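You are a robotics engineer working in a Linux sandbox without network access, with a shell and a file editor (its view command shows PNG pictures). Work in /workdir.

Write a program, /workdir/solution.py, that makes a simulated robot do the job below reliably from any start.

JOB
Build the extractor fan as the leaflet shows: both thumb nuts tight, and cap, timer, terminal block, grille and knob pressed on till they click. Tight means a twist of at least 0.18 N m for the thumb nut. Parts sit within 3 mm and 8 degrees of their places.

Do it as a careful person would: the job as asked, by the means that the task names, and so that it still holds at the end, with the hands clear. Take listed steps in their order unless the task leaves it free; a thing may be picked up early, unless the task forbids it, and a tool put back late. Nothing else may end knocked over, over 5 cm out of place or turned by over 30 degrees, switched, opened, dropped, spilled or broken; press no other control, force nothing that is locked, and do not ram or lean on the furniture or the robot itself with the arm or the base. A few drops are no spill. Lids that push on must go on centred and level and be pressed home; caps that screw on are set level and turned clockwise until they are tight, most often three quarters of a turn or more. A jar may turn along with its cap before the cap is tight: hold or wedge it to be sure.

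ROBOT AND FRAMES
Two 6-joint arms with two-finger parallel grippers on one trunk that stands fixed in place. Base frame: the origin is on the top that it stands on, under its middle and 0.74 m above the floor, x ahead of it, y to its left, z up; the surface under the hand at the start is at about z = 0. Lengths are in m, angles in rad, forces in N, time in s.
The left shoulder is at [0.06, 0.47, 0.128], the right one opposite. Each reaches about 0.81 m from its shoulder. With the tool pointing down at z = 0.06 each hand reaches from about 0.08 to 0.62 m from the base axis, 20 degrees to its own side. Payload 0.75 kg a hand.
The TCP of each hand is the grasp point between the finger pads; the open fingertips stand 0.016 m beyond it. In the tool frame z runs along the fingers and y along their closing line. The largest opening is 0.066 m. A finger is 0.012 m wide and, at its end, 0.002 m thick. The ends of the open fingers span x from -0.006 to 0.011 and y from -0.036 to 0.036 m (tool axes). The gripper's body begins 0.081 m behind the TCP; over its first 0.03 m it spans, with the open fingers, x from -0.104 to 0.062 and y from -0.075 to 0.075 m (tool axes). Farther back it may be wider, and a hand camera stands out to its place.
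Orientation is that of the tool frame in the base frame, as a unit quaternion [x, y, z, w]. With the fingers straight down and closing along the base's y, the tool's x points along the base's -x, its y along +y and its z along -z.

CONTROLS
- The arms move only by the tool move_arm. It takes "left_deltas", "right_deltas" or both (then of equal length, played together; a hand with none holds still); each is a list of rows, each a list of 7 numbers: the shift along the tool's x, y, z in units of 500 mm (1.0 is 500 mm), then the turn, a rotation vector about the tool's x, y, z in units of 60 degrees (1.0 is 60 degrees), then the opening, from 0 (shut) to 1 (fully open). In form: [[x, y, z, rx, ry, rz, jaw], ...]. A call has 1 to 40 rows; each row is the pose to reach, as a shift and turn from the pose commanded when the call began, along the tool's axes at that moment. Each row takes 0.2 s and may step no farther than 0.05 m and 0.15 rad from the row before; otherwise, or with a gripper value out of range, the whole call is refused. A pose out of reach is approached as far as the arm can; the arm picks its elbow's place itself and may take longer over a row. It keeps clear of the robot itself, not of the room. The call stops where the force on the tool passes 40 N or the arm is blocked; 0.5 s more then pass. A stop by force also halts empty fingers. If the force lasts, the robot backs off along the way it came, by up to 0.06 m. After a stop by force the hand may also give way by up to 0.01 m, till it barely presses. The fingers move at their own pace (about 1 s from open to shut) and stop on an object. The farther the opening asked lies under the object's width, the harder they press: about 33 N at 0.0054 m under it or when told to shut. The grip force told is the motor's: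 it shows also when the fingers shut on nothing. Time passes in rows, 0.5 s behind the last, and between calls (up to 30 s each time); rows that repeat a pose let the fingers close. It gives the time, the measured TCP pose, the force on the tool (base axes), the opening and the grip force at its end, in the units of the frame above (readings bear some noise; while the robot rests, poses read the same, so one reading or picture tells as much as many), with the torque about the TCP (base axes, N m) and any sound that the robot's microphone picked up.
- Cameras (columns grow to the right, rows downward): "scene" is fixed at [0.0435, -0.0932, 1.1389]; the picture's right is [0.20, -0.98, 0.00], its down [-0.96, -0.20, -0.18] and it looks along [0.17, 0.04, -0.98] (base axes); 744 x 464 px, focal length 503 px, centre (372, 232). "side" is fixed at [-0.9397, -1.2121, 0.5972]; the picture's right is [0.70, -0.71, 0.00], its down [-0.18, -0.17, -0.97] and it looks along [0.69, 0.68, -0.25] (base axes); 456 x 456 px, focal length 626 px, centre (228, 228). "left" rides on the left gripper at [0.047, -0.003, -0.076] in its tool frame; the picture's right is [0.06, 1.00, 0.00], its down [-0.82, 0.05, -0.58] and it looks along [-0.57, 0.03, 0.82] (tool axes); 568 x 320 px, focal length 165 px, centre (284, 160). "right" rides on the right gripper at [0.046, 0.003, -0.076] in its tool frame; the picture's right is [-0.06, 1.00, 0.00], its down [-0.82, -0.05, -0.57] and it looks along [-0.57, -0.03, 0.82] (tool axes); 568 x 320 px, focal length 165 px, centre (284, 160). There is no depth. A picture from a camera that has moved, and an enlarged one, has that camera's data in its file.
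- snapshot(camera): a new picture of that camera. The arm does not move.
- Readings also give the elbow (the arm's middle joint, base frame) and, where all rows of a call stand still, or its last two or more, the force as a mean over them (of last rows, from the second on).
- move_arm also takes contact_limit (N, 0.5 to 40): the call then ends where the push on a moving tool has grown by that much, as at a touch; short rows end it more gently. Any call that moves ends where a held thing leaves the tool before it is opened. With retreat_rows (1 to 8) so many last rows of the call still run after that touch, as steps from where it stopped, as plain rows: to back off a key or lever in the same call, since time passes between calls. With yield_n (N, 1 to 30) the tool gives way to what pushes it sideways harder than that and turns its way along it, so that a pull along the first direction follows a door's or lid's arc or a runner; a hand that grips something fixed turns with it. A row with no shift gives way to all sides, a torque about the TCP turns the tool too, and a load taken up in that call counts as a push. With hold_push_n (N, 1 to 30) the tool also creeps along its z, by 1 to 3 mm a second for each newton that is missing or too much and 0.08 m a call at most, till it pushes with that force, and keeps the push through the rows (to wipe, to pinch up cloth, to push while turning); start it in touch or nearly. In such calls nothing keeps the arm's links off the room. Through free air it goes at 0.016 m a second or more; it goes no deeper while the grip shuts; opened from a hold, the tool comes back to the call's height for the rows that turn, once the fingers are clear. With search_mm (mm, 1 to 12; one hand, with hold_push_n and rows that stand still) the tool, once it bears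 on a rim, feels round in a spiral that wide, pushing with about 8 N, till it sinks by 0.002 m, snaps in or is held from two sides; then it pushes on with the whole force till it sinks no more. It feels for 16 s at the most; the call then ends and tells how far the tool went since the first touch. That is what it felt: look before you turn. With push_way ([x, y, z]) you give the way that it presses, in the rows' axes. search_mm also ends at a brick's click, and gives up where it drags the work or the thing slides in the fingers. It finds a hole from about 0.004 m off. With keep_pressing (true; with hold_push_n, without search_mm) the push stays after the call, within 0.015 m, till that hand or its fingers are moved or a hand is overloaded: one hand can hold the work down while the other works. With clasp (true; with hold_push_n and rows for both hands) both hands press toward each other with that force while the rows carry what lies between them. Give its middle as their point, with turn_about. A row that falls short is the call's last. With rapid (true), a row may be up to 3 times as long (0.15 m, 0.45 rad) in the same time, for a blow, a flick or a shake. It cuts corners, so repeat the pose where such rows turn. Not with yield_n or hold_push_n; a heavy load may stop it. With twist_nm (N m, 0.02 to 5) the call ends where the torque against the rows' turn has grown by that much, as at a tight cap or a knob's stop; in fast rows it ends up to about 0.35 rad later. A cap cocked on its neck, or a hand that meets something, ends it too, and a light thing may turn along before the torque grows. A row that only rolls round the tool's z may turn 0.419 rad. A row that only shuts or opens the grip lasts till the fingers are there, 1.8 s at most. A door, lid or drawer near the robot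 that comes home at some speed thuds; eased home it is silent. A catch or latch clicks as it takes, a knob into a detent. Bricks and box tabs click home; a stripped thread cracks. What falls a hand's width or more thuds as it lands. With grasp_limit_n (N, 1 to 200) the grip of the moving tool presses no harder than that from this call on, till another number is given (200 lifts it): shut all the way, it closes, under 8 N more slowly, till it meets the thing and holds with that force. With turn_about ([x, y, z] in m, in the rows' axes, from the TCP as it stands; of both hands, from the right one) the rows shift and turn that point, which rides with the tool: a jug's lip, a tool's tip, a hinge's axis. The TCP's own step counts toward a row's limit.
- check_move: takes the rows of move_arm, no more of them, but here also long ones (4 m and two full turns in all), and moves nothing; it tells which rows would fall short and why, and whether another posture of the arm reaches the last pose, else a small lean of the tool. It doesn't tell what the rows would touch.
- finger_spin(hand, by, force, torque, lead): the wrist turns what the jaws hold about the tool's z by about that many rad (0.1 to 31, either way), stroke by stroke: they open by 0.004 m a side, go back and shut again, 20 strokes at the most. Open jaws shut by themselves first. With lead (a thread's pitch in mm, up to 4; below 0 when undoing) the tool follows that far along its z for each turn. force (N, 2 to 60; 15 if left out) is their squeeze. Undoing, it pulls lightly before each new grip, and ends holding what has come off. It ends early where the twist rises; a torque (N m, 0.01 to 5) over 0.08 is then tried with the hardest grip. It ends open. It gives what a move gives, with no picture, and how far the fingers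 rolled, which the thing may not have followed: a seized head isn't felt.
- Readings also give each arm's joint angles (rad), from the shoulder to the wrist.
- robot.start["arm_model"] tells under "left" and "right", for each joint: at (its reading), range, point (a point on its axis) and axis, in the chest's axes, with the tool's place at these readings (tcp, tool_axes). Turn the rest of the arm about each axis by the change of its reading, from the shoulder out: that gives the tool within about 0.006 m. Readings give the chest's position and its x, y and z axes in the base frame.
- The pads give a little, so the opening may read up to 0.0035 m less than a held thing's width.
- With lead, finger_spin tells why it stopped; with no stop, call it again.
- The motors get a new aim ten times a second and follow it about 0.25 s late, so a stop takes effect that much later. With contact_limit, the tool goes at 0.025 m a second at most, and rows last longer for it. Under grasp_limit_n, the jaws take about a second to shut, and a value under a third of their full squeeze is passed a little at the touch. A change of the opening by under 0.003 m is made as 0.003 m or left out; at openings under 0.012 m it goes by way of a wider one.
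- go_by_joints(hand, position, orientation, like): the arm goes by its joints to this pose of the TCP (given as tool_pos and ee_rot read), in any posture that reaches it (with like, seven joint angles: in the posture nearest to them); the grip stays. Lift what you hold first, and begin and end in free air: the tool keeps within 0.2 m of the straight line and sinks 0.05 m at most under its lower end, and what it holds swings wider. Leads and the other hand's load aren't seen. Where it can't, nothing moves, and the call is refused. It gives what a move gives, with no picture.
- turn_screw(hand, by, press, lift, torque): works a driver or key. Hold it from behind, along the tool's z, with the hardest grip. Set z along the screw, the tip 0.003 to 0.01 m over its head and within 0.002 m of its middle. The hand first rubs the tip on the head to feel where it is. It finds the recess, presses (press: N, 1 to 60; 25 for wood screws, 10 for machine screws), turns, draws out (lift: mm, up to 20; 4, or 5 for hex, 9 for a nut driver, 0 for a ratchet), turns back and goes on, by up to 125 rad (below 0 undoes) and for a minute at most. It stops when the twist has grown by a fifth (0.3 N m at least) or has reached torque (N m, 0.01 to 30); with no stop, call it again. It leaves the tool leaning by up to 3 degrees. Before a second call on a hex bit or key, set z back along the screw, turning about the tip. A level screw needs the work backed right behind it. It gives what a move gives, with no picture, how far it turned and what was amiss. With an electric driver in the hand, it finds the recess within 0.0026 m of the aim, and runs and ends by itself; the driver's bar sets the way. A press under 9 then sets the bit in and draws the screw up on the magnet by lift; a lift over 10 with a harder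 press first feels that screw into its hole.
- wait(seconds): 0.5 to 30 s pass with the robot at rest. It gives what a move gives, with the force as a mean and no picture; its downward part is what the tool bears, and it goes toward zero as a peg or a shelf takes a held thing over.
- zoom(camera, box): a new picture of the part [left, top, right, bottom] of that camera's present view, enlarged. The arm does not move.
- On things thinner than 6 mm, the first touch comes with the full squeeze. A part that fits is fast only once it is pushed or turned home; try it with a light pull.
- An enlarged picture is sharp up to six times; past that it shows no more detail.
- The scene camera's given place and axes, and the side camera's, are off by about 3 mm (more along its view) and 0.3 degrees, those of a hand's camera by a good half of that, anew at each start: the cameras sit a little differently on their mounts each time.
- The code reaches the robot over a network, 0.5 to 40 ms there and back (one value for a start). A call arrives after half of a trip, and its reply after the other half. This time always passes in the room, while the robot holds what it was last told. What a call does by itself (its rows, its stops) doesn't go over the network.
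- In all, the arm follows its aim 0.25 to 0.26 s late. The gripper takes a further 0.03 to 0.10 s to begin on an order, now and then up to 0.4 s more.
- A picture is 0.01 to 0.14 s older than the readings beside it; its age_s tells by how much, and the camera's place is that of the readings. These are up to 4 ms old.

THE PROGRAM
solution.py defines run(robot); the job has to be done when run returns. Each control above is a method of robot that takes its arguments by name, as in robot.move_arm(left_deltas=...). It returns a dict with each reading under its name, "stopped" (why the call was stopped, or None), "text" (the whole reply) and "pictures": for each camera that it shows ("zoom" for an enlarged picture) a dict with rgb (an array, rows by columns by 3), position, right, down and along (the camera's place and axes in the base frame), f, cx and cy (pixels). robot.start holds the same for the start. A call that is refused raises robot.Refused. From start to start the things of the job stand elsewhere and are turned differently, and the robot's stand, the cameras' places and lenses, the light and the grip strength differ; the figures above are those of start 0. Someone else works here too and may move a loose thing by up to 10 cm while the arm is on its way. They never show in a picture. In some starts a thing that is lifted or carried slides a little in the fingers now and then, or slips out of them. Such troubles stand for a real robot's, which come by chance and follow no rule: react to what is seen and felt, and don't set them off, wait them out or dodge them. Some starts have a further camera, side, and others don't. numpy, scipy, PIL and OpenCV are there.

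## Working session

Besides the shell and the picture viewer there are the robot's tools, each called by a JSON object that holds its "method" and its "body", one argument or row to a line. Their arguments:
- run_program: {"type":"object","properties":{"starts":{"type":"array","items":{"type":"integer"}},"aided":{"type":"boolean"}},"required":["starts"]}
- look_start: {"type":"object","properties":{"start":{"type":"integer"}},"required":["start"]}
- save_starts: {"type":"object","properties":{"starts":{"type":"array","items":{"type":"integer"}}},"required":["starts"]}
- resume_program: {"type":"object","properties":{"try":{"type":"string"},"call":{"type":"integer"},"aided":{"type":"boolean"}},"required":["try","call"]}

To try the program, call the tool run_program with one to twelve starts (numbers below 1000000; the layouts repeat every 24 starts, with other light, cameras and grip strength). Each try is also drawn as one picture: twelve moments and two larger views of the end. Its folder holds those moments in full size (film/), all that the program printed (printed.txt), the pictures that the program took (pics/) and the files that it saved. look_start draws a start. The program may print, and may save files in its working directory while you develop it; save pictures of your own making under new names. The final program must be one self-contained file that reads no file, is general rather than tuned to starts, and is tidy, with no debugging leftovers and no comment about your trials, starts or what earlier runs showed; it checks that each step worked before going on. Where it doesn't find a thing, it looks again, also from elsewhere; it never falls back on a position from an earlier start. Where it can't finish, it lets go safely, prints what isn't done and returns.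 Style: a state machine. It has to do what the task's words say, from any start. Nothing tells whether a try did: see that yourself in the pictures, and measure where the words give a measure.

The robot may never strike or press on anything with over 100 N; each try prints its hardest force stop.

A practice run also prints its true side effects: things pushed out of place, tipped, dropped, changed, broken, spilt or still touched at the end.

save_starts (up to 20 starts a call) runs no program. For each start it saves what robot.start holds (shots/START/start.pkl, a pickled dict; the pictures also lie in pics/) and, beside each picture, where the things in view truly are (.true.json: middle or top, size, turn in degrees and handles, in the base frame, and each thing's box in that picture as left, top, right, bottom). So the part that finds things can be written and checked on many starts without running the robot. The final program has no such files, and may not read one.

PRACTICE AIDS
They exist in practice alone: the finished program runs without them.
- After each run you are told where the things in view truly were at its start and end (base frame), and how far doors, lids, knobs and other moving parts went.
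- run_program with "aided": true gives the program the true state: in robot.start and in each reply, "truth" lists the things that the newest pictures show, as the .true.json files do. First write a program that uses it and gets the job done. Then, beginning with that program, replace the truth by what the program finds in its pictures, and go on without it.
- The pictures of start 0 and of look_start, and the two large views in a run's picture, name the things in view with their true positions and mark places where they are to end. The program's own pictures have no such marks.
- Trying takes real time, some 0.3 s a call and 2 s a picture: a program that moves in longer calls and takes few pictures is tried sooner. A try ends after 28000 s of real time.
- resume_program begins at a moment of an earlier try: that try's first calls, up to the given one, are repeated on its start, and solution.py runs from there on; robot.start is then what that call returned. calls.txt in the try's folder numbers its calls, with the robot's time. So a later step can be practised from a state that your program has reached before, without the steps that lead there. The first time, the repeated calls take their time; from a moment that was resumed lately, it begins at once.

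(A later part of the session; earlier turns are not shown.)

View /tmp/m0.png

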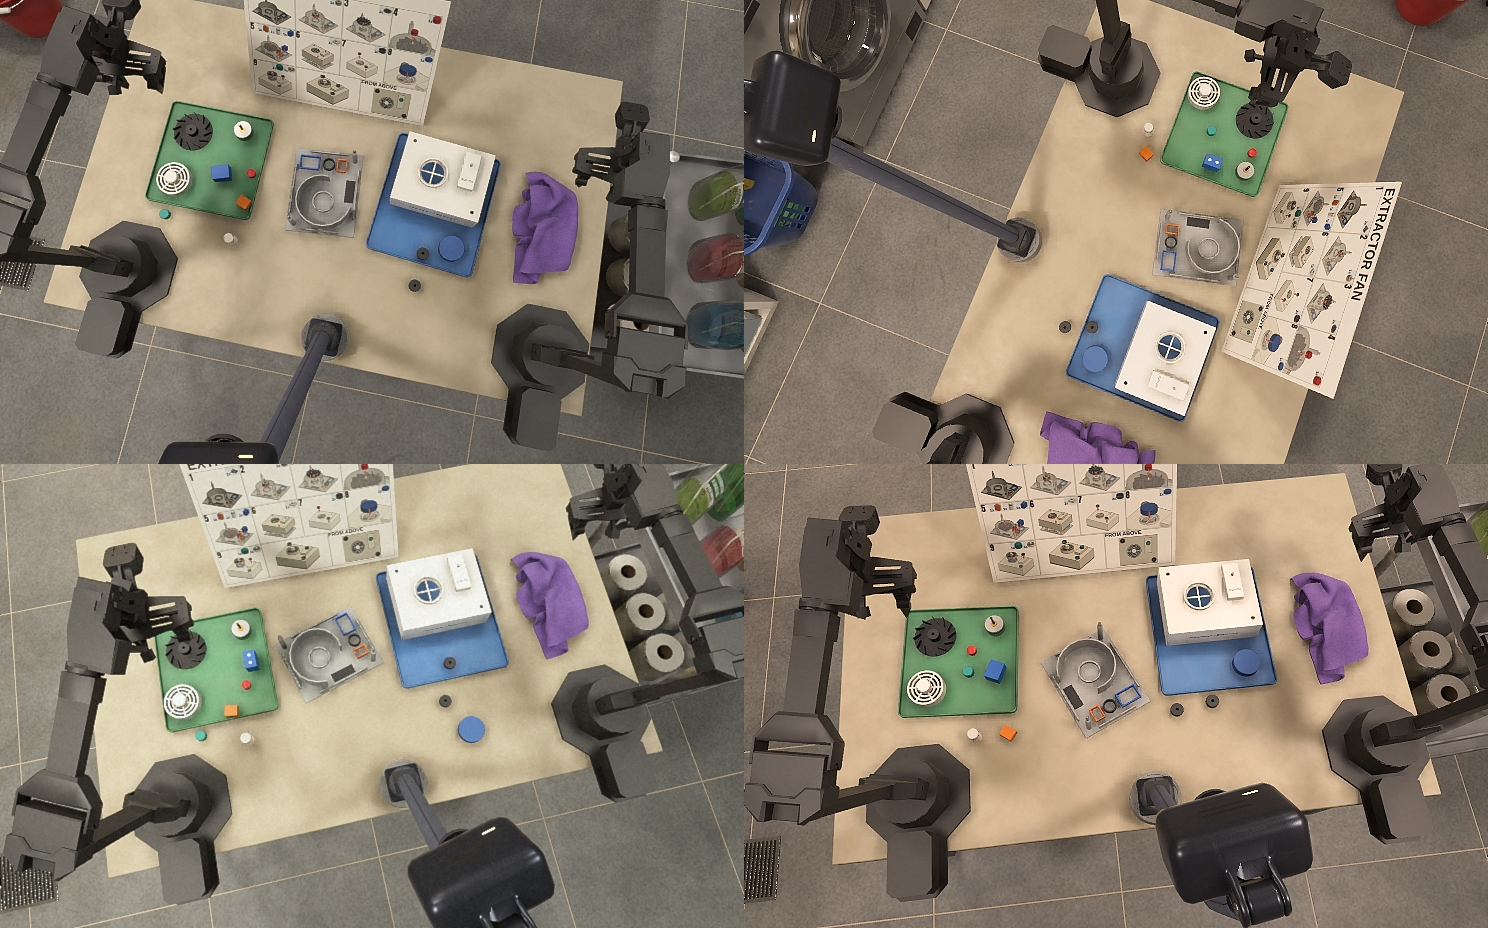

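View /tmp/m1.png

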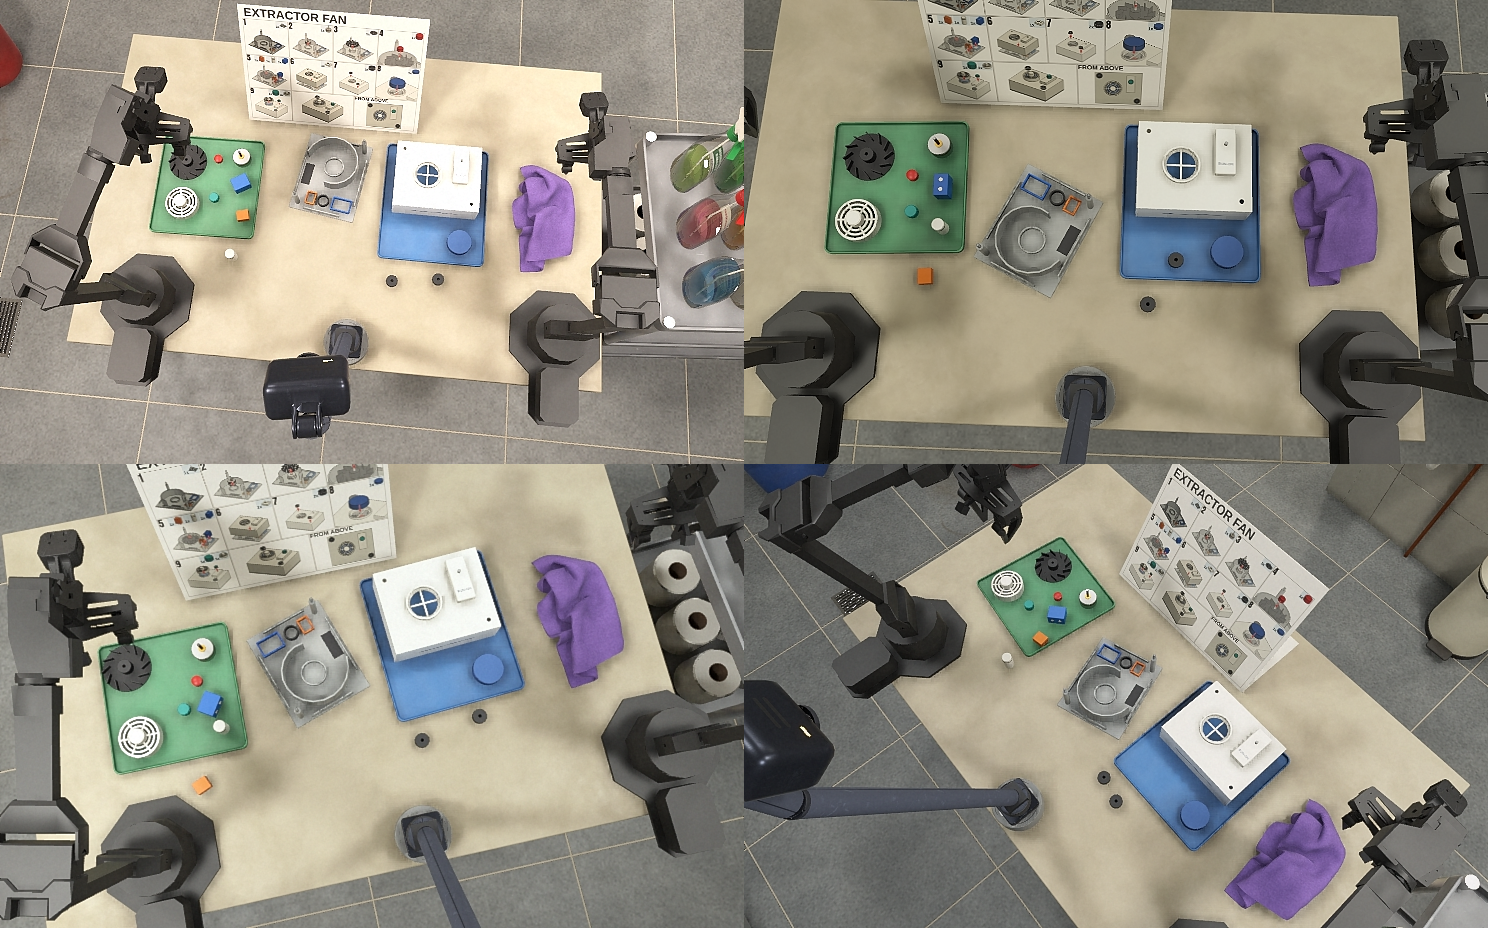

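View /tmp/m2.png

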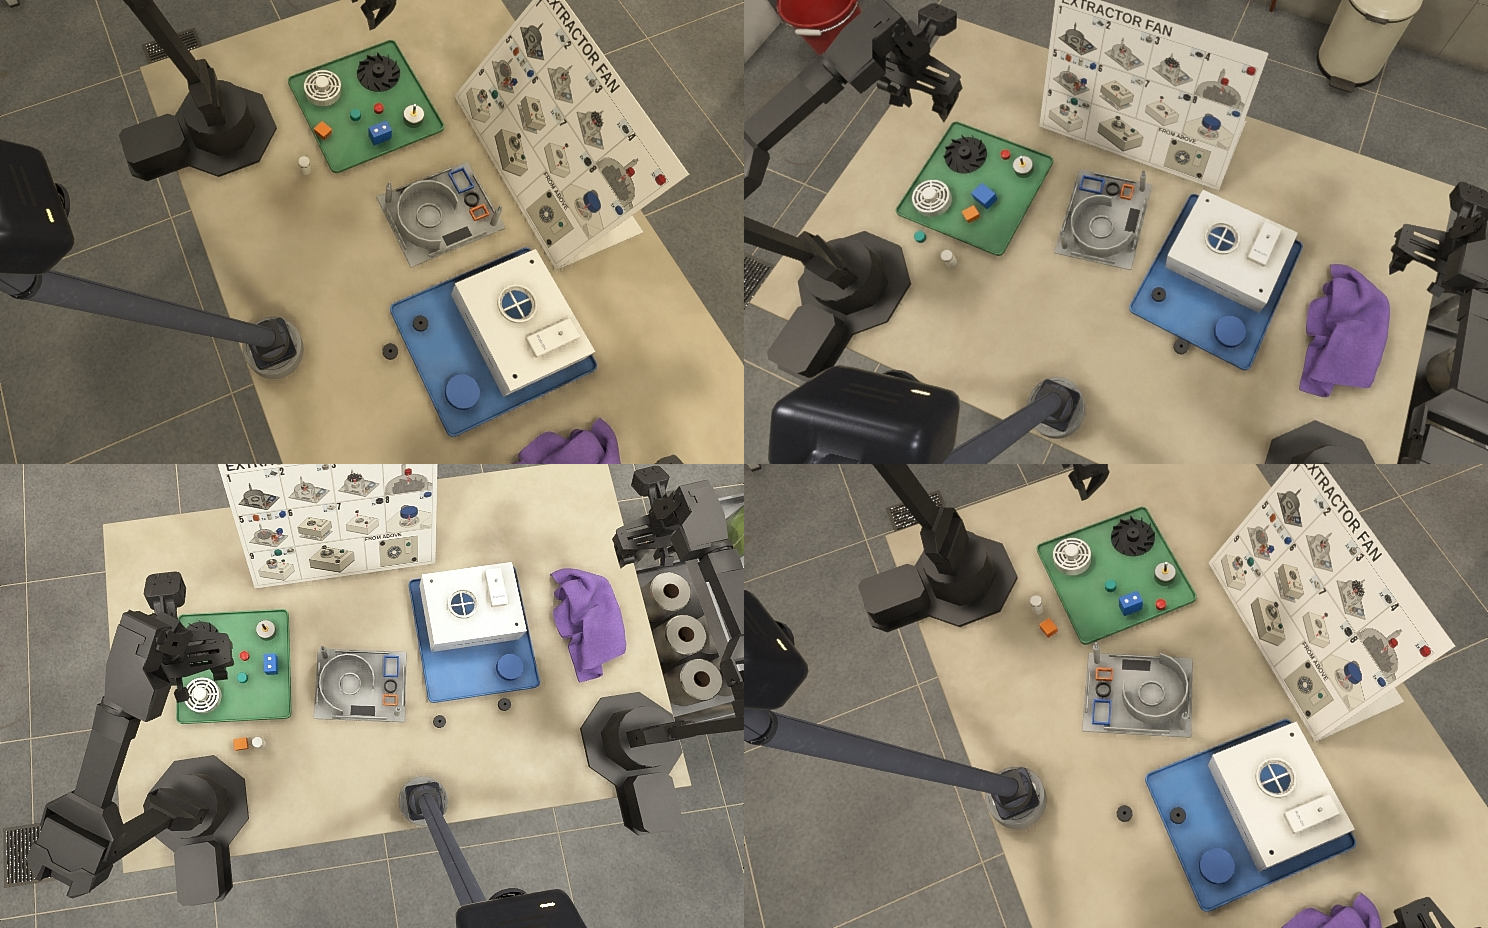

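View /tmp/m3.png

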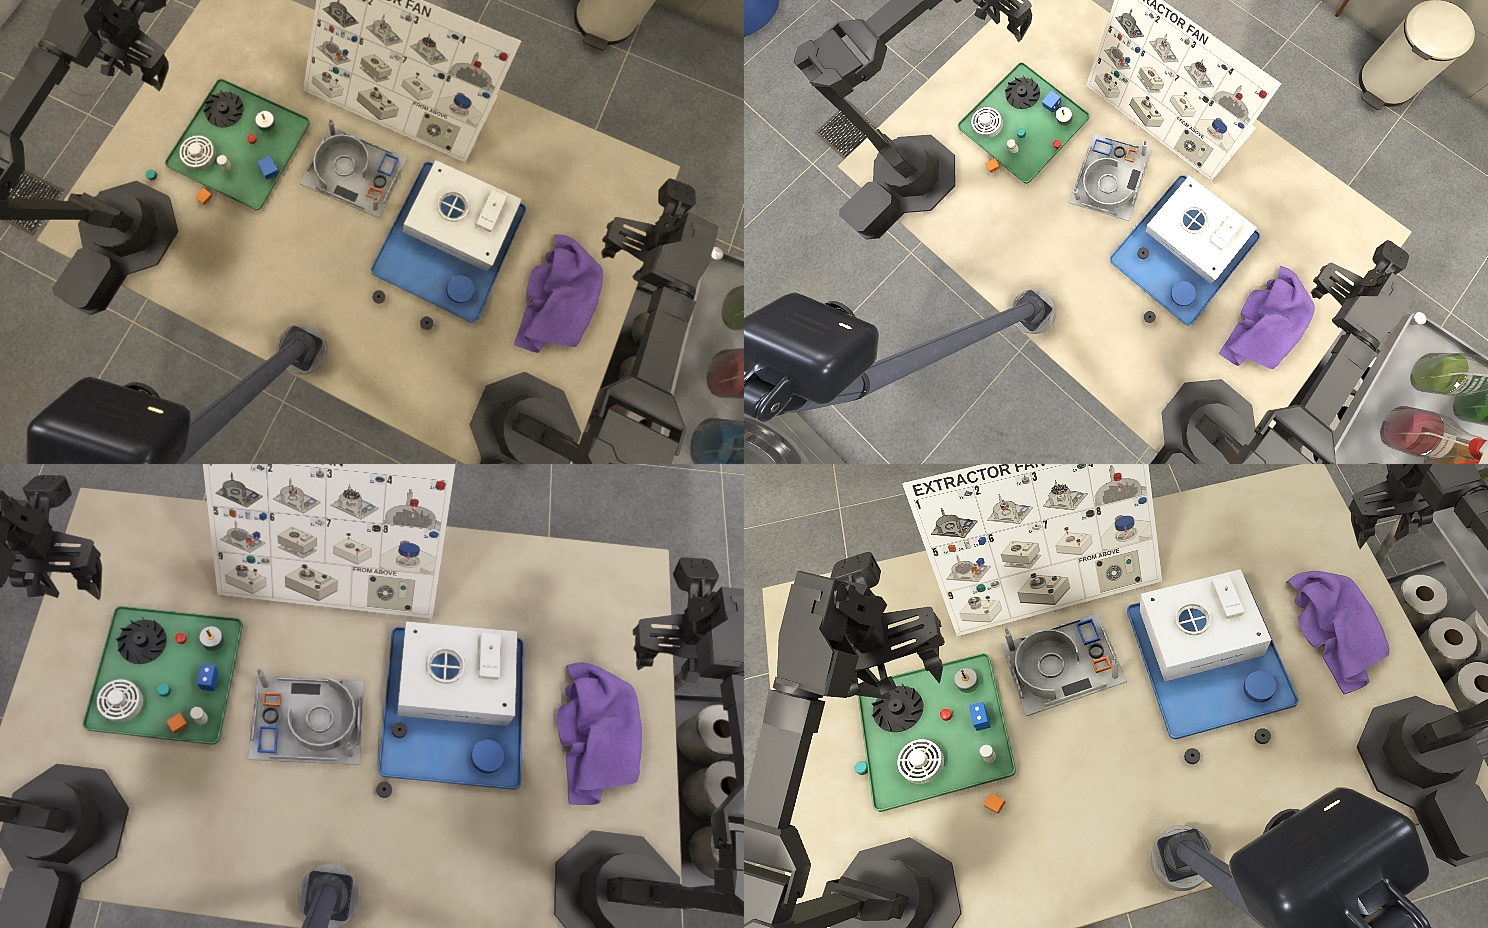

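```bash
cd /workdir; cat > solution.py <<'EOF'
import numpy as np, time, pickle
from scipy.spatial.transform import Rotation as Rot
def show(tag,r,t0):
    print('-----',tag, 'real %.2f'%(time.time()-t0), list(r.keys()), list(r.get('pictures',{}).keys()))
    print(r['text'])
def run(robot):
    t0=time.time()
    r=robot.move_arm(left_deltas=[[0,0,0,0,0,0,1]]*2); show('still',r,t0); t0=time.time()
    r=robot.move_arm(left_deltas=[[0,-0.08*k,0,0,0,0,1] for k in range(1,6)]); show('move',r,t0); t0=time.time()
    r=robot.wait(seconds=1); show('wait',r,t0); t0=time.time()
    r=robot.wait(seconds=3); show('wait',r,t0); t0=time.time()
    r=robot.check_move(left_deltas=[[0,0,0,0,0,0,1]]); show('check',r,t0); t0=time.time()
    r=robot.check_move(left_deltas=[[-1.5,0,0,0,0,0,1]]); show('check',r,t0); t0=time.time()
    r=robot.snapshot(camera='left'); show('snap',r,t0); t0=time.time()
    r=robot.go_by_joints(hand='left',position=[0.33,0.1,0.2],orientation=[0,1,0,0]); show('gbj',r,t0); t0=time.time()
    r=robot.zoom(camera='left',box=[142,0,426,160]); show('zoom',r,t0); t0=time.time()
    print({k:v for k,v in r['pictures']['zoom'].items() if k!='rgb'})
    for k in range(12):
        r=robot.move_arm(left_deltas=[[0,0.002,0,0,0,0,1]]); print('y+1',r['t'],r['left_tool_pos'],r['left_ee_rot'],r['left_joint angles'],r['left_contact_force'],'%.2f'%(time.time()-t0)); t0=time.time()
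    for k in range(12):
        r=robot.move_arm(left_deltas=[[0,-0.002,0,0,0,0,1]]); print('y-1',r['t'],r['left_tool_pos'],r['left_ee_rot'],r['left_joint angles'],r['left_contact_force'])
    for k in range(12):
        r=robot.move_arm(left_deltas=[[0,0,0.004,0,0,0,1]]); print('z+2',r['t'],r['left_tool_pos'],r['left_ee_rot'],r['left_joint angles'],r['left_contact_force'])
    for k in range(12):
        r=robot.move_arm(left_deltas=[[0,0,-0.004,0,0,0,1]]); print('z-2',r['t'],r['left_tool_pos'],r['left_ee_rot'],r['left_joint angles'],r['left_contact_force'])
EOF
```

```text
(no output)
```

{"method": "run_program", "body": {
  "starts": [0]
}}

```text
start 0: the program ran to its end; ended at 45 s after 57 calls; force stops 0; side effects: none; picture: runs/003_start0/film.png
truly, at the start (base frame, m): fan back plate middle [0.322, 0.075, 0.04], turned 5.0 degrees; fan motor middle [0.426, 0.293, 0.03], turned 31.0 degrees; impeller middle [0.403, 0.413, 0.014], turned -90.0 degrees; capacitor middle [0.168, 0.257, 0.019], turned 132.0 degrees; fan hood middle [0.396, -0.184, 0.047], turned -95.0 degrees; filter pad middle [0.249, -0.237, 0.013], turned -95.0 degrees; spinner cap middle [0.33, 0.251, 0.011], turned 60.0 degrees; timer module middle [0.315, 0.317, 0.017], turned -70.0 degrees; terminal block middle [0.258, 0.25, 0.012], turned -20.0 degrees; thumb nut middle [0.15, -0.171, 0.008], turned 99.0 degrees; thumb nut middle [0.224, -0.176, 0.012], turned -31.0 degrees; round grille middle [0.279, 0.421, 0.022], turned -90.0 degrees; timer knob middle [0.196, 0.423, 0.007], turned 125.0 degrees; purple face cloth middle [0.347, -0.433, 0.018], its own corners [[0.353, -0.424, 0.003], [0.462, -0.379, 0.003], [0.301, -0.505, 0.003], [0.203,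 -0.389, 0.004]], 34% lying open; bathroom cleaner spray middle [0.437, -0.722, 0.25], turned -8.0 degrees; green parts tray middle [0.345, 0.355, 0.006], turned -90.0 degrees
truly, at the end (base frame, m): fan back plate middle [0.322, 0.075, 0.04], turned 5.0 degrees; fan motor middle [0.426, 0.293, 0.03], turned 31.0 degrees; impeller middle [0.403, 0.413, 0.014], turned -90.0 degrees; capacitor middle [0.168, 0.257, 0.019], turned 132.0 degrees; fan hood middle [0.396, -0.184, 0.047], turned -95.0 degrees; filter pad middle [0.249, -0.237, 0.013], turned -95.0 degrees; spinner cap middle [0.33, 0.251, 0.011], turned 60.0 degrees; timer module middle [0.315, 0.317, 0.017], turned -70.0 degrees; terminal block middle [0.258, 0.25, 0.012], turned -20.0 degrees; thumb nut middle [0.15, -0.171, 0.008], turned 99.0 degrees; thumb nut middle [0.224, -0.176, 0.012], turned -31.0 degrees; round grille middle [0.279, 0.421, 0.022], turned -90.0 degrees; timer knob middle [0.196, 0.423, 0.007], turned 125.0 degrees; purple face cloth middle [0.347, -0.433, 0.018], its own corners [[0.353, -0.424, 0.003], [0.462, -0.379, 0.003], [0.301, -0.505, 0.003], [0.203, -0.389, 0.004]], 34% lying open; bathroom cleaner spray middle [0.437, -0.722, 0.25], turned -8.0 degrees; sanitiser spray middle [0.308, -0.731, 0.25], turned -5.0 degrees
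8] [0.001, 1.0, 0.004, -0.003] [0.937, 0.351, 0.0, 1.225, 0.0, 1.576, 0.935] [1.0, -1.4, 2.8]
z+2 31.3 [0.3302, 0.1016, 0.1851] [0.001, 1.0, 0.004, -0.003] [0.937, 0.351, 0.0, 1.234, 0.0, 1.567, 0.935] [-0.8, 0.9, 3.2]
z+2 32.0 [0.3303, 0.1012, 0.183] [0.001, 1.0, 0.004, -0.003] [0.937, 0.354, 0.0, 1.236, 0.0, 1.564, 0.935] [0.9, -2.4, 3.8]
z+2 32.8 [0.3307, 0.101, 0.1815] [0.001, 1.0, 0.004, -0.003] [0.937, 0.354, 0.0, 1.241, 0.002, 1.557, 0.935] [1.9, -1.3, 3.7]
z+2 33.5 [0.3306, 0.1007, 0.1795] [0.001, 1.0, 0.004, -0.003] [0.937, 0.354, 0.0, 1.248, 0.002, 1.55, 0.935] [0.5, -1.0, 3.6]
z+2 34.3 [0.3303, 0.1011, 0.1774] [0.001, 1.0, 0.004, -0.003] [0.937, 0.354, 0.0, 1.255, 0.002, 1.543, 0.935] [1.0, -0.7, 3.5]
z+2 35.2 [0.3302, 0.1012, 0.1741] [0.001, 1.0, 0.005, -0.003] [0.939, 0.354, 0.0, 1.265, 0.002, 1.534, 0.937] [0.9, 0.1, 2.5]
z+2 36.0 [0.33, 0.1007, 0.1737] [0.001, 1.0, 0.004, -0.003] [0.939, 0.356, 0.0, 1.265, 0.002, 1.532, 0.937] [1.0, -1.5, 3.9]
z-2 36.7 [0.33, 0.1008, 0.173] [0.001, 1.0, 0.005, -0.003] [0.939, 0.356, 0.0, 1.267, 0.002, 1.531, 0.937] [-1.9, 2.3, -2.0]
z-2 37.5 [0.3295, 0.1015, 0.1732] [0.001, 1.0, 0.006, -0.005] [0.939, 0.356, 0.0, 1.267, 0.002, 1.534, 0.937] [0.3, -0.3, -1.0]
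z-2 38.2 [0.3288, 0.1021, 0.1733] [0.001, 1.0, 0.009, -0.006] [0.939, 0.356, 0.0, 1.265, 0.002, 1.541, 0.937] [-3.7, 5.3, -3.3]
z-2 38.9 [0.3288, 0.1026, 0.1742] [0.001, 1.0, 0.01, -0.007] [0.939, 0.356, 0.0, 1.264, 0.002, 1.546, 0.937] [-4.2, 5.4, -3.5]
z-2 39.7 [0.3291, 0.1021, 0.1769] [0.001, 1.0, 0.009, -0.007] [0.939, 0.356, 0.0, 1.255, 0.002, 1.553, 0.937] [-4.2, 5.9, -3.4]
z-2 40.4 [0.3288, 0.1024, 0.1777] [0.001, 1.0, 0.01, -0.007] [0.939, 0.356, 0.0, 1.251, 0.002, 1.557, 0.937] [-3.7, 6.0, -3.4]
z-2 41.2 [0.3295, 0.1016, 0.1809] [0.001, 1.0, 0.008, -0.006] [0.939, 0.356, 0.0, 1.239, 0.002, 1.566, 0.937] [-5.5, 7.3, -4.3]
z-2 41.9 [0.3292, 0.1019, 0.1827] [0.001, 1.0, 0.009, -0.007] [0.939, 0.356, 0.0, 1.234, 0.002, 1.573, 0.937] [-3.0, 7.2, -3.9]
z-2 42.6 [0.3295, 0.1012, 0.1855] [0.001, 1.0, 0.008, -0.006] [0.939, 0.356, 0.0, 1.225, 0.002, 1.58, 0.937] [-5.8, 7.8, -4.3]
z-2 43.4 [0.3294, 0.1013, 0.1865] [0.001, 1.0, 0.008, -0.006] [0.939, 0.358, 0.0, 1.22, 0.002, 1.585, 0.937] [-5.2, 7.2, -4.1]
z-2 44.1 [0.3299, 0.1008, 0.1907] [0.001, 1.0, 0.006, -0.005] [0.939, 0.358, 0.0, 1.206, 0.002, 1.595, 0.937] [-6.5, 8.7, -3.7]
z-2 44.9 [0.3295, 0.1012, 0.1911] [0.001, 1.0, 0.008, -0.006] [0.939, 0.358, 0.0, 1.204, 0.002, 1.6, 0.937] [-3.9, 6.2, -3.4]
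```

```bash
cd /workdir; d=$(ls -d runs/* | tail -1); cat $d/printed.txt | grep -v '^right_\|^chest'; ls $d/pics | wc -l; ls $d/pics | head -20
```

```text
----- still real 0.36 ['stopped', 'text', 't', 'left_tool_pos', 'left_ee_rot', 'left_contact_force', 'left_mean force', 'left_torque', 'left_opening', 'left_finger_force', 'left_joint angles', 'left_elbow', 'right_tool_pos', 'right_ee_rot', 'right_contact_force', 'right_mean force', 'right_torque', 'right_opening', 'right_finger_force', 'right_joint angles', 'right_elbow', "left joints allow a turn about the tool's z of", 'chest position', 'chest axes', 'pictures'] []
t: 1.0
left_tool_pos: [0.3969, 0.4232, 0.2572]
left_ee_rot: [0.0, 1.0, 0.001, -0.006]
left_contact_force: [4.7, -0.8, 2.6]
left_mean force: [3.31, -0.3, 2.34]
left_torque: [0.09, 0.24, 0.02]
left_opening: 0.066
left_finger_force: 0.0
left_joint angles: [0.14, -0.052, 0.0, 1.536, 0.0, 1.672, 0.138]
left_elbow: [0.1029, 0.4642, 0.431]
left joints allow a turn about the tool's z of: [3.142, -2.793]
----- move real 0.55 ['stopped', 'text', 't', 'left_tool_pos', 'left_ee_rot', 'left_contact_force', 'left_torque', 'left_opening', 'left_finger_force', 'left_joint angles', 'left_elbow', 'right_tool_pos', 'right_ee_rot', 'right_contact_force', 'right_torque', 'right_opening', 'right_finger_force', 'right_joint angles', 'right_elbow', "left joints allow a turn about the tool's z of", 'chest position', 'chest axes', 'pictures'] []
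t: 2.5
left_tool_pos: [0.3954, 0.2225, 0.2576]
left_ee_rot: [0.003, 1.0, 0.003, -0.003]
left_contact_force: [-7.5, 5.1, -5.0]
left_torque: [-0.15, -0.16, -0.04]
left_opening: 0.066
left_finger_force: 0.1
left_joint angles: [0.635, 0.216, 0.0, 1.19, 0.0, 1.745, 0.628]
left_elbow: [0.1589, 0.3969, 0.4082]
left joints allow a turn about the tool's z of: [3.665, -2.269]
----- wait real 0.42 ['stopped', 'text', 't', 'left_tool_pos', 'left_ee_rot', 'left_contact_force', 'left_mean force', 'left_torque', 'left_opening', 'left_finger_force', 'left_joint angles', 'left_elbow', 'right_tool_pos', 'right_ee_rot', 'right_contact_force', 'right_mean force', 'right_torque', 'right_opening', 'right_finger_force', 'right_joint angles', 'right_elbow', 'chest position', 'chest axes', 'pictures'] []
t: 4.0
left_tool_pos: [0.396, 0.2224, 0.2576]
left_ee_rot: [0.003, 1.0, 0.003, -0.003]
left_contact_force: [-7.7, 5.1, -5.5]
left_mean force: [-7.55, 5.56, -5.72]
left_torque: [-0.21, -0.13, -0.01]
left_opening: 0.066
left_finger_force: 0.2
left_joint angles: [0.635, 0.22, 0.0, 1.185, 0.0, 1.745, 0.63]
left_elbow: [0.1589, 0.3969, 0.4082]
----- wait real 0.91 ['stopped', 'text', 't', 'left_tool_pos', 'left_ee_rot', 'left_contact_force', 'left_mean force', 'left_torque', 'left_opening', 'left_finger_force', 'left_joint angles', 'left_elbow', 'right_tool_pos', 'right_ee_rot', 'right_contact_force', 'right_mean force', 'right_torque', 'right_opening', 'right_finger_force', 'right_joint angles', 'right_elbow', 'chest position', 'chest axes', 'pictures'] []
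t: 7.6
left_tool_pos: [0.3962, 0.2223, 0.2579]
left_ee_rot: [0.003, 1.0, 0.003, -0.003]
left_contact_force: [-5.2, 4.8, -4.6]
left_mean force: [-6.52, 4.65, -4.7]
left_torque: [-0.18, -0.1, -0.01]
left_opening: 0.066
left_finger_force: 0.2
left_joint angles: [0.635, 0.22, 0.0, 1.183, 0.0, 1.747, 0.63]
left_elbow: [0.1599, 0.397, 0.4082]
----- check real 0.23 ['stopped', 'text', 'every row is in reach', 'pictures'] []
every row is in reach
----- check real 0.12 ['stopped', 'text', 'left hand would fall short', 'pictures'] []
left hand would fall short: row 1 (row 1: joint 5 at its end (1 is at the shoulder); short by 0.648 m and 0.0 rad; no clear posture reaches the last pose from here)
----- snap real 0.30 ['stopped', 'text', 'taken', 'pictures'] ['left']
taken
----- gbj real 0.40 ['stopped', 'text', 't', 'left_tool_pos', 'left_ee_rot', 'left_contact_force', 'left_torque', 'left_opening', 'left_finger_force', 'left_joint angles', 'left_elbow', 'right_tool_pos', 'right_ee_rot', 'right_contact_force', 'right_torque', 'right_opening', 'right_finger_force', 'right_joint angles', 'right_elbow', 'chest position', 'chest axes', 'pictures'] []
t: 8.8
left_tool_pos: [0.3279, 0.0999, 0.1975]
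left_ee_rot: [0.005, 1.0, 0.003, -0.002]
left_contact_force: [0.8, -1.8, 3.9]
left_torque: [0.17, 0.16, -0.02]
left_opening: 0.066
left_finger_force: 0.2
left_joint angles: [0.946, 0.349, 0.0, 1.196, -0.002, 1.604, 0.934]
left_elbow: [0.1529, 0.342, 0.3899]
----- zoom real 0.26 ['stopped', 'text', '2.00 times; it has an f, cx and cy of its own', 'pictures'] ['zoom']
2.00 times; it has an f, cx and cy of its own
{'position': array([0.2817, 0.0971, 0.2741]), 'right': array([-0.0507,  0.9987,  0.008 ]), 'down': array([0.818 , 0.0369, 0.5739]), 'along': array([ 0.5729,  0.0358, -0.8189]), 'f': 329.7, 'cx': 284.0, 'cy': 320.0, 'age_s': 0.102}
y+1 9.6 [0.3293, 0.1006, 0.1963] [0.003, 1.0, 0.004, -0.003] [0.941, 0.351, 0.0, 1.197, 0.0, 1.604, 0.935] [-0.4, 0.1, 1.6] 0.24
y+1 10.3 [0.3298, 0.1023, 0.1949] [0.001, 1.0, 0.006, -0.004] [0.937, 0.351, 0.0, 1.203, 0.0, 1.602, 0.935] [1.6, -2.1, 4.1] 0.24
y+1 11.0 [0.3297, 0.1026, 0.1942] [0.001, 1.0, 0.007, -0.004] [0.937, 0.351, 0.0, 1.204, 0.0, 1.602, 0.935] [1.4, -2.6, 2.1] 0.24
y+1 11.8 [0.3298, 0.1035, 0.1929] [0.0, 1.0, 0.008, -0.005] [0.937, 0.351, 0.0, 1.21, 0.0, 1.602, 0.935] [3.9, -5.0, 3.1] 0.26
y+1 12.6 [0.3298, 0.1044, 0.192] [0.0, 1.0, 0.01, -0.006] [0.935, 0.351, 0.0, 1.213, 0.0, 1.602, 0.934] [4.7, -6.1, 3.6] 0.29
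y+1 13.4 [0.3295, 0.1053, 0.1897] [0.0, 1.0, 0.011, -0.008] [0.934, 0.351, 0.0, 1.22, 0.0, 1.599, 0.934] [5.1, -7.5, 3.1] 0.41
y+1 14.1 [0.3295, 0.1053, 0.1897] [0.0, 1.0, 0.011, -0.008] [0.934, 0.351, 0.0, 1.22, 0.0, 1.599, 0.934] [5.4, -6.8, 2.2] 0.26
y+1 14.9 [0.3298, 0.107, 0.1875] [0.0, 1.0, 0.013, -0.01] [0.932, 0.349, 0.0, 1.229, 0.0, 1.595, 0.93] [6.2, -9.1, 2.6] 0.28
y+1 15.6 [0.33, 0.108, 0.1864] [0.0, 1.0, 0.015, -0.011] [0.93, 0.349, 0.0, 1.234, 0.0, 1.595, 0.929] [8.8, -11.3, 3.5] 0.26
y+1 16.4 [0.3305, 0.1085, 0.1863] [0.0, 1.0, 0.014, -0.011] [0.929, 0.349, 0.0, 1.234, 0.0, 1.593, 0.929] [7.3, -10.8, 2.9] 0.27
y+1 17.1 [0.3296, 0.11, 0.1849] [0.0, 1.0, 0.014, -0.011] [0.929, 0.342, 0.0, 1.248, 0.0, 1.587, 0.927] [7.7, -11.3, 2.2] 0.26
y+1 17.8 [0.3301, 0.1104, 0.1848] [0.0, 1.0, 0.014, -0.011] [0.927, 0.342, 0.0, 1.25, 0.0, 1.587, 0.927] [7.9, -10.8, 3.0] 0.27
y-1 18.6 [0.3301, 0.1105, 0.185] [0.0, 1.0, 0.014, -0.011] [0.927, 0.342, 0.0, 1.25, 0.0, 1.587, 0.927] [-0.3, -2.4, -2.6]
y-1 19.4 [0.3301, 0.1104, 0.1852] [0.0, 1.0, 0.014, -0.011] [0.927, 0.342, 0.0, 1.248, 0.0, 1.587, 0.927] [2.2, -3.0, -1.7]
y-1 20.2 [0.3302, 0.1101, 0.1862] [0.0, 1.0, 0.013, -0.01] [0.927, 0.342, 0.0, 1.246, 0.0, 1.587, 0.927] [-1.2, 2.6, -4.4]
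y-1 20.9 [0.3304, 0.1091, 0.1885] [0.0, 1.0, 0.011, -0.008] [0.927, 0.342, 0.0, 1.237, 0.0, 1.59, 0.927] [-2.9, 4.1, -3.5]
y-1 21.6 [0.3304, 0.1086, 0.19] [0.0, 1.0, 0.01, -0.008] [0.929, 0.342, 0.0, 1.234, 0.0, 1.593, 0.927] [-2.7, 5.1, -4.5]
y-1 22.4 [0.3302, 0.1083, 0.1902] [0.0, 1.0, 0.01, -0.007] [0.929, 0.342, 0.0, 1.232, 0.0, 1.593, 0.929] [-4.7, 6.2, -4.0]
y-1 23.1 [0.3302, 0.1069, 0.1919] [0.0, 1.0, 0.008, -0.006] [0.932, 0.342, 0.0, 1.227, 0.0, 1.593, 0.93] [-4.7, 7.5, -4.1]
y-1 23.9 [0.3298, 0.1065, 0.192] [0.0, 1.0, 0.008, -0.006] [0.932, 0.342, 0.0, 1.225, 0.0, 1.593, 0.93] [-5.2, 7.7, -4.3]
y-1 24.6 [0.3293, 0.105, 0.1932] [0.001, 1.0, 0.007, -0.005] [0.935, 0.342, 0.0, 1.22, 0.0, 1.595, 0.934] [-5.2, 8.0, -4.6]
y-1 25.4 [0.3295, 0.1046, 0.1934] [0.001, 1.0, 0.007, -0.005] [0.935, 0.344, 0.0, 1.216, 0.0, 1.597, 0.934] [-6.0, 8.8, -3.3]
y-1 26.1 [0.3291, 0.1046, 0.1936] [0.001, 1.0, 0.007, -0.005] [0.935, 0.344, 0.0, 1.216, 0.0, 1.599, 0.934] [-6.1, 8.3, -4.2]
y-1 26.9 [0.3298, 0.1033, 0.1939] [0.0, 1.0, 0.006, -0.004] [0.935, 0.349, 0.0, 1.208, 0.0, 1.6, 0.935] [-5.8, 8.6, -4.0]
z+2 27.6 [0.3293, 0.1028, 0.1937] [0.001, 1.0, 0.006, -0.005] [0.937, 0.351, 0.0, 1.206, 0.0, 1.6, 0.935] [-3.2, 4.4, -1.8]
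z+2 28.3 [0.3301, 0.102, 0.1938] [0.001, 1.0, 0.004, -0.004] [0.937, 0.351, 0.0, 1.208, 0.0, 1.595, 0.935] [0.7, -0.7, 4.2]
z+2 29.1 [0.3302, 0.1015, 0.1914] [0.001, 1.0, 0.004, -0.003] [0.937, 0.351, 0.0, 1.215, 0.0, 1.588, 0.935] [1.0, -1.5, 3.4]
z+2 29.8 [0.3301, 0.1017, 0.1897] [0.001, 1.0, 0.004, -0.003] [0.937, 0.351, 0.0, 1.22, 0.0, 1.581, 0.935] [-0.4, -0.9, 3.5]
z+2 30.6 [0.3302, 0.1014, 0.1878] [0.001, 1.0, 0.004, -0.003] [0.937, 0.351, 0.0, 1.225, 0.0, 1.576, 0.935] [1.0, -1.4, 2.8]
z+2 31.3 [0.3302, 0.1016, 0.1851] [0.001, 1.0, 0.004, -0.003] [0.937, 0.351, 0.0, 1.234, 0.0, 1.567, 0.935] [-0.8, 0.9, 3.2]
z+2 32.0 [0.3303, 0.1012, 0.183] [0.001, 1.0, 0.004, -0.003] [0.937, 0.354, 0.0, 1.236, 0.0, 1.564, 0.935] [0.9, -2.4, 3.8]
z+2 32.8 [0.3307, 0.101, 0.1815] [0.001, 1.0, 0.004, -0.003] [0.937, 0.354, 0.0, 1.241, 0.002, 1.557, 0.935] [1.9, -1.3, 3.7]
z+2 33.5 [0.3306, 0.1007, 0.1795] [0.001, 1.0, 0.004, -0.003] [0.937, 0.354, 0.0, 1.248, 0.002, 1.55, 0.935] [0.5, -1.0, 3.6]
z+2 34.3 [0.3303, 0.1011, 0.1774] [0.001, 1.0, 0.004, -0.003] [0.937, 0.354, 0.0, 1.255, 0.002, 1.543, 0.935] [1.0, -0.7, 3.5]
z+2 35.2 [0.3302, 0.1012, 0.1741] [0.001, 1.0, 0.005, -0.003] [0.939, 0.354, 0.0, 1.265, 0.002, 1.534, 0.937] [0.9, 0.1, 2.5]
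z+2 36.0 [0.33, 0.1007, 0.1737] [0.001, 1.0, 0.004, -0.003] [0.939, 0.356, 0.0, 1.265, 0.002, 1.532, 0.937] [1.0, -1.5, 3.9]
z-2 36.7 [0.33, 0.1008, 0.173] [0.001, 1.0, 0.005, -0.003] [0.939, 0.356, 0.0, 1.267, 0.002, 1.531, 0.937] [-1.9, 2.3, -2.0]
z-2 37.5 [0.3295, 0.1015, 0.1732] [0.001, 1.0, 0.006, -0.005] [0.939, 0.356, 0.0, 1.267, 0.002, 1.534, 0.937] [0.3, -0.3, -1.0]
z-2 38.2 [0.3288, 0.1021, 0.1733] [0.001, 1.0, 0.009, -0.006] [0.939, 0.356, 0.0, 1.265, 0.002, 1.541, 0.937] [-3.7, 5.3, -3.3]
z-2 38.9 [0.3288, 0.1026, 0.1742] [0.001, 1.0, 0.01, -0.007] [0.939, 0.356, 0.0, 1.264, 0.002, 1.546, 0.937] [-4.2, 5.4, -3.5]
z-2 39.7 [0.3291, 0.1021, 0.1769] [0.001, 1.0, 0.009, -0.007] [0.939, 0.356, 0.0, 1.255, 0.002, 1.553, 0.937] [-4.2, 5.9, -3.4]
z-2 40.4 [0.3288, 0.1024, 0.1777] [0.001, 1.0, 0.01, -0.007] [0.939, 0.356, 0.0, 1.251, 0.002, 1.557, 0.937] [-3.7, 6.0, -3.4]
z-2 41.2 [0.3295, 0.1016, 0.1809] [0.001, 1.0, 0.008, -0.006] [0.939, 0.356, 0.0, 1.239, 0.002, 1.566, 0.937] [-5.5, 7.3, -4.3]
z-2 41.9 [0.3292, 0.1019, 0.1827] [0.001, 1.0, 0.009, -0.007] [0.939, 0.356, 0.0, 1.234, 0.002, 1.573, 0.937] [-3.0, 7.2, -3.9]
z-2 42.6 [0.3295, 0.1012, 0.1855] [0.001, 1.0, 0.008, -0.006] [0.939, 0.356, 0.0, 1.225, 0.002, 1.58, 0.937] [-5.8, 7.8, -4.3]
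z-2 43.4 [0.3294, 0.1013, 0.1865] [0.001, 1.0, 0.008, -0.006] [0.939, 0.358, 0.0, 1.22, 0.002, 1.585, 0.937] [-5.2, 7.2, -4.1]
z-2 44.1 [0.3299, 0.1008, 0.1907] [0.001, 1.0, 0.006, -0.005] [0.939, 0.358, 0.0, 1.206, 0.002, 1.595, 0.937] [-6.5, 8.7, -3.7]
z-2 44.9 [0.3295, 0.1012, 0.1911] [0.001, 1.0, 0.008, -0.006] [0.939, 0.358, 0.0, 1.204, 0.002, 1.6, 0.937] [-3.9, 6.2, -3.4]
12
000_left.json
000_left.png
000_right.json
000_right.png
000_scene.json
000_scene.png
000_side.json
000_side.png
008_left.json
008_left.png
010_zoom.json
010_zoom.png
```

```bash
mkdir -p /workdir/dev && cd /workdir/dev; cat > lib0.py <<'EOF'
import numpy as np, time, pickle
from scipy.spatial.transform import Rotation as Rot
def T(R=None,p=(0,0,0)):
    M=np.eye(4); 
    if R is not None: M[:3,:3]=R
    M[:3,3]=p; return M
def rv(v): return Rot.from_rotvec(v).as_matrix()
def Rz(a): return rv([0,0,a])
DOWN=np.diag([-1.,1,-1])
def pose(p,yaw=0,pitch=0,roll=0):
    return T(Rz(np.radians(yaw))@DOWN@rv([0,np.radians(pitch),0])@rv([np.radians(roll),0,0]),p)
LOG=[]
class Arm:
    def __init__(s,robot,h):
        s.robot=robot; s.h=h; s.r=robot.start; s.cmd=s.read(); s.jaw=1.
    def read(s): return T(Rot.from_quat(s.r[s.h+'_ee_rot']).as_matrix(),s.r[s.h+'_tool_pos'])
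    def q(s): return np.array(s.r[s.h+'_joint angles'])[[0,1,3,4,5,6]]
    def rows(s,poses,jaw=None,**kw):
        if jaw is not None: s.jaw=jaw
        inv=np.linalg.inv(s.cmd); rows=[]
        for P in poses:
            D=inv@P
            rows.append([*(D[:3,3]/.5),*(Rot.from_matrix(D[:3,:3]).as_rotvec()/(np.pi/3)),s.jaw])
        s.r=s.robot.move_arm(**{s.h+'_deltas':[[float(x) for x in r] for r in rows]},**kw)
        s.cmd=poses[-1].copy()
        if s.r['stopped']: print('STOPPED',s.r['stopped'])
        return s.r
    def go(s,P,step=.04,jaw=None,**kw):
        d=P[:3,3]-s.cmd[:3,3]; w=Rot.from_matrix(s.cmd[:3,:3].T@P[:3,:3]).as_rotvec()
        n=int(max(1,np.ceil(np.linalg.norm(d)/step),np.ceil(np.linalg.norm(w)/.13)))
        C=s.cmd.copy()
        ps=[T(C[:3,:3]@rv(w*k/n),C[:3,3]+d*k/n) for k in range(1,n+1)]
        for k in range(0,n,20): s.rows(ps[k:k+20],jaw,**kw)
        return s.r
    def shot(s,tag,box=None,cam=None):
        cam=cam or s.h
        r=s.robot.snapshot(camera=cam) if box is None else s.robot.zoom(camera=cam,box=[int(b) for b in box])
        p=list(r['pictures'].values())[0]
        LOG.append(dict(tag=tag,cam=cam,pic=p,q=s.q(),read=s.read(),cmd=s.cmd.copy(),truth=r.get('truth'),opening=s.r[s.h+'_opening'],force=s.r[s.h+'_contact_force']))
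        return p
def project(p,X):
    d=np.asarray(X)-p['position']; z=d@p['along']
    return np.stack([p['cx']+p['f']*(d@p['right'])/z,p['cy']+p['f']*(d@p['down'])/z],-1)
def boxat(p,X,zoom):
    H,W=p['rgb'].shape[:2]; u,v=project(p,X); w,h=W/zoom,H/zoom
    l=np.clip(u-w/2,0,W-w); t=np.clip(v-h/2,0,H-h)
    return [l,t,l+w,t+h]
def save(): pickle.dump(LOG,open('log.pkl','wb'))
EOF
cat > e1.py <<'EOF'
def run(robot):
    L=Arm(robot,'left'); R=Arm(robot,'right')
    tr={t['name']:np.array(t['centre']) for t in robot.start['truth']}
    sc=robot.start['pictures']['scene']
    for n,c in tr.items():
        if n in('fan back plate','fan hood'): L.shot('scene '+n,boxat(sc,c,4),'scene')
        elif 'spray' not in n and 'cloth' not in n and 'tray' not in n: L.shot('scene '+n,boxat(sc,c,6),'scene')
    c=tr['fan back plate']
    for yaw,pitch,z,off in [(0,0,.13,-.03),(-50,0,.13,-.03),(-90,0,.13,-.03),(-135,0,.13,-.03),(60,0,.13,-.03),(-50,-30,.12,-.1),(-50,35,.15,.04)]:
        o=Rz(np.radians(yaw))@[off,0,0]
        L.go(pose([c[0]+o[0],c[1]+o[1],z],yaw,pitch)); L.rows([L.cmd]*2)
        p=L.shot('plate')
        for b in ([0,0,284,160],[142,0,426,160],[284,0,568,160]): L.shot('platez',b)
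    L.go(pose([.3,.3,.16],0))
    for n in ['fan motor','impeller','spinner cap','timer module','terminal block','round grille','timer knob','capacitor']:
        c=tr[n]
        L.go(pose([c[0]+.01,c[1],c[2]+.06],0)); L.rows([L.cmd]*2)
        p=L.shot(n); L.shot(n+'z',boxat(p,c,2.5 if n in('impeller','round grille') else 4))
    L.go(pose([.3,.4,.2],0))
    c=tr['fan hood']
    for yaw,pitch,z,off in [(0,0,.15,-.03),(50,0,.15,-.03),(90,0,.15,-.03),(50,-35,.12,-.1)]:
        o=Rz(np.radians(yaw))@[off,0,0]
        R.go(pose([c[0]+o[0],c[1]+o[1],z],yaw,pitch)); R.rows([R.cmd]*2)
        p=R.shot('hood')
        for b in ([0,0,284,160],[142,0,426,160],[284,0,568,160]): R.shot('hoodz',b)
    for n in ['filter pad','thumb nut']:
        c=tr[n]
        R.go(pose([c[0],c[1],c[2]+.12],60))
        R.go(pose([c[0],c[1],c[2]+.06],60)); R.rows([R.cmd]*2)
        p=R.shot(n); R.shot(n+'z',boxat(p,c,3))
    # look at the other gripper
    R.go(pose([.3,-.2,.2],60))
    R.go(pose([.3,-.1,.22],90,-55))
    for yaw,jaw in [(0,1),(-90,1),(-90,0),(-45,0.3)]:
        L.go(pose([.3,.1,.18],yaw),jaw=jaw); L.rows([L.cmd]*6)
        R.shot('grip'); R.shot('gripz',[142,0,426,160]); L.shot('own')
    save()
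EOF
cat lib0.py e1.py > ../solution.py
```

```text
(no output)
```

{"method": "run_program", "body": {
  "starts": [0],
  "aided": true
}}

```text
start 0: the program ran to its end; ended at 84 s after 145 calls; force stops 0; side effects: none; picture: runs/004_start0/film.png
truly, at the start (base frame, m): fan back plate middle [0.322, 0.075, 0.04], turned 5.0 degrees; fan motor middle [0.426, 0.293, 0.03], turned 31.0 degrees; impeller middle [0.403, 0.413, 0.014], turned -90.0 degrees; capacitor middle [0.168, 0.257, 0.019], turned 132.0 degrees; fan hood middle [0.396, -0.184, 0.047], turned -95.0 degrees; filter pad middle [0.249, -0.237, 0.013], turned -95.0 degrees; spinner cap middle [0.33, 0.251, 0.011], turned 60.0 degrees; timer module middle [0.315, 0.317, 0.017], turned -70.0 degrees; terminal block middle [0.258, 0.25, 0.012], turned -20.0 degrees; thumb nut middle [0.15, -0.171, 0.008], turned 99.0 degrees; thumb nut middle [0.224, -0.176, 0.012], turned -31.0 degrees; round grille middle [0.279, 0.421, 0.022], turned -90.0 degrees; timer knob middle [0.196, 0.423, 0.007], turned 125.0 degrees; purple face cloth middle [0.347, -0.433, 0.018], its own corners [[0.353, -0.424, 0.003], [0.462, -0.379, 0.003], [0.301, -0.505, 0.003], [0.203, -0.389, 0.004]], 34% lying open; bathroom cleaner spray middle [0.437, -0.722, 0.25], turned -8.0 degrees; green parts tray middle [0.345, 0.355, 0.006], turned -90.0 degrees
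truly, at the end (base frame, m): fan back plate middle [0.344, 0.105, 0.04], turned 2.0 degrees; fan motor middle [0.426, 0.293, 0.03], turned 31.0 degrees; impeller middle [0.403, 0.413, 0.014], turned -90.0 degrees; capacitor middle [0.168, 0.257, 0.019], turned 132.0 degrees; fan hood middle [0.399, -0.244, 0.047], turned -86.0 degrees; filter pad middle [0.254, -0.291, 0.013], turned -90.0 degrees; spinner cap middle [0.33, 0.251, 0.011], turned 60.0 degrees; timer module middle [0.315, 0.317, 0.017], turned -70.0 degrees; terminal block middle [0.258, 0.25, 0.012], turned -20.0 degrees; thumb nut middle [0.15, -0.171, 0.008], turned 99.0 degrees; thumb nut middle [0.224, -0.231, 0.012], turned -27.0 degrees; round grille middle [0.279, 0.421, 0.022], turned -90.0 degrees; timer knob middle [0.196, 0.423, 0.007], turned 125.0 degrees; green parts tray middle [0.345, 0.355, 0.006], turned -90.0 degrees; blue parts tray middle [0.346, -0.227, 0.006], turned -90.0 degrees; cream shower kit tray middle [0.32, 0.24, -0.177], turned -90.0 degrees
```

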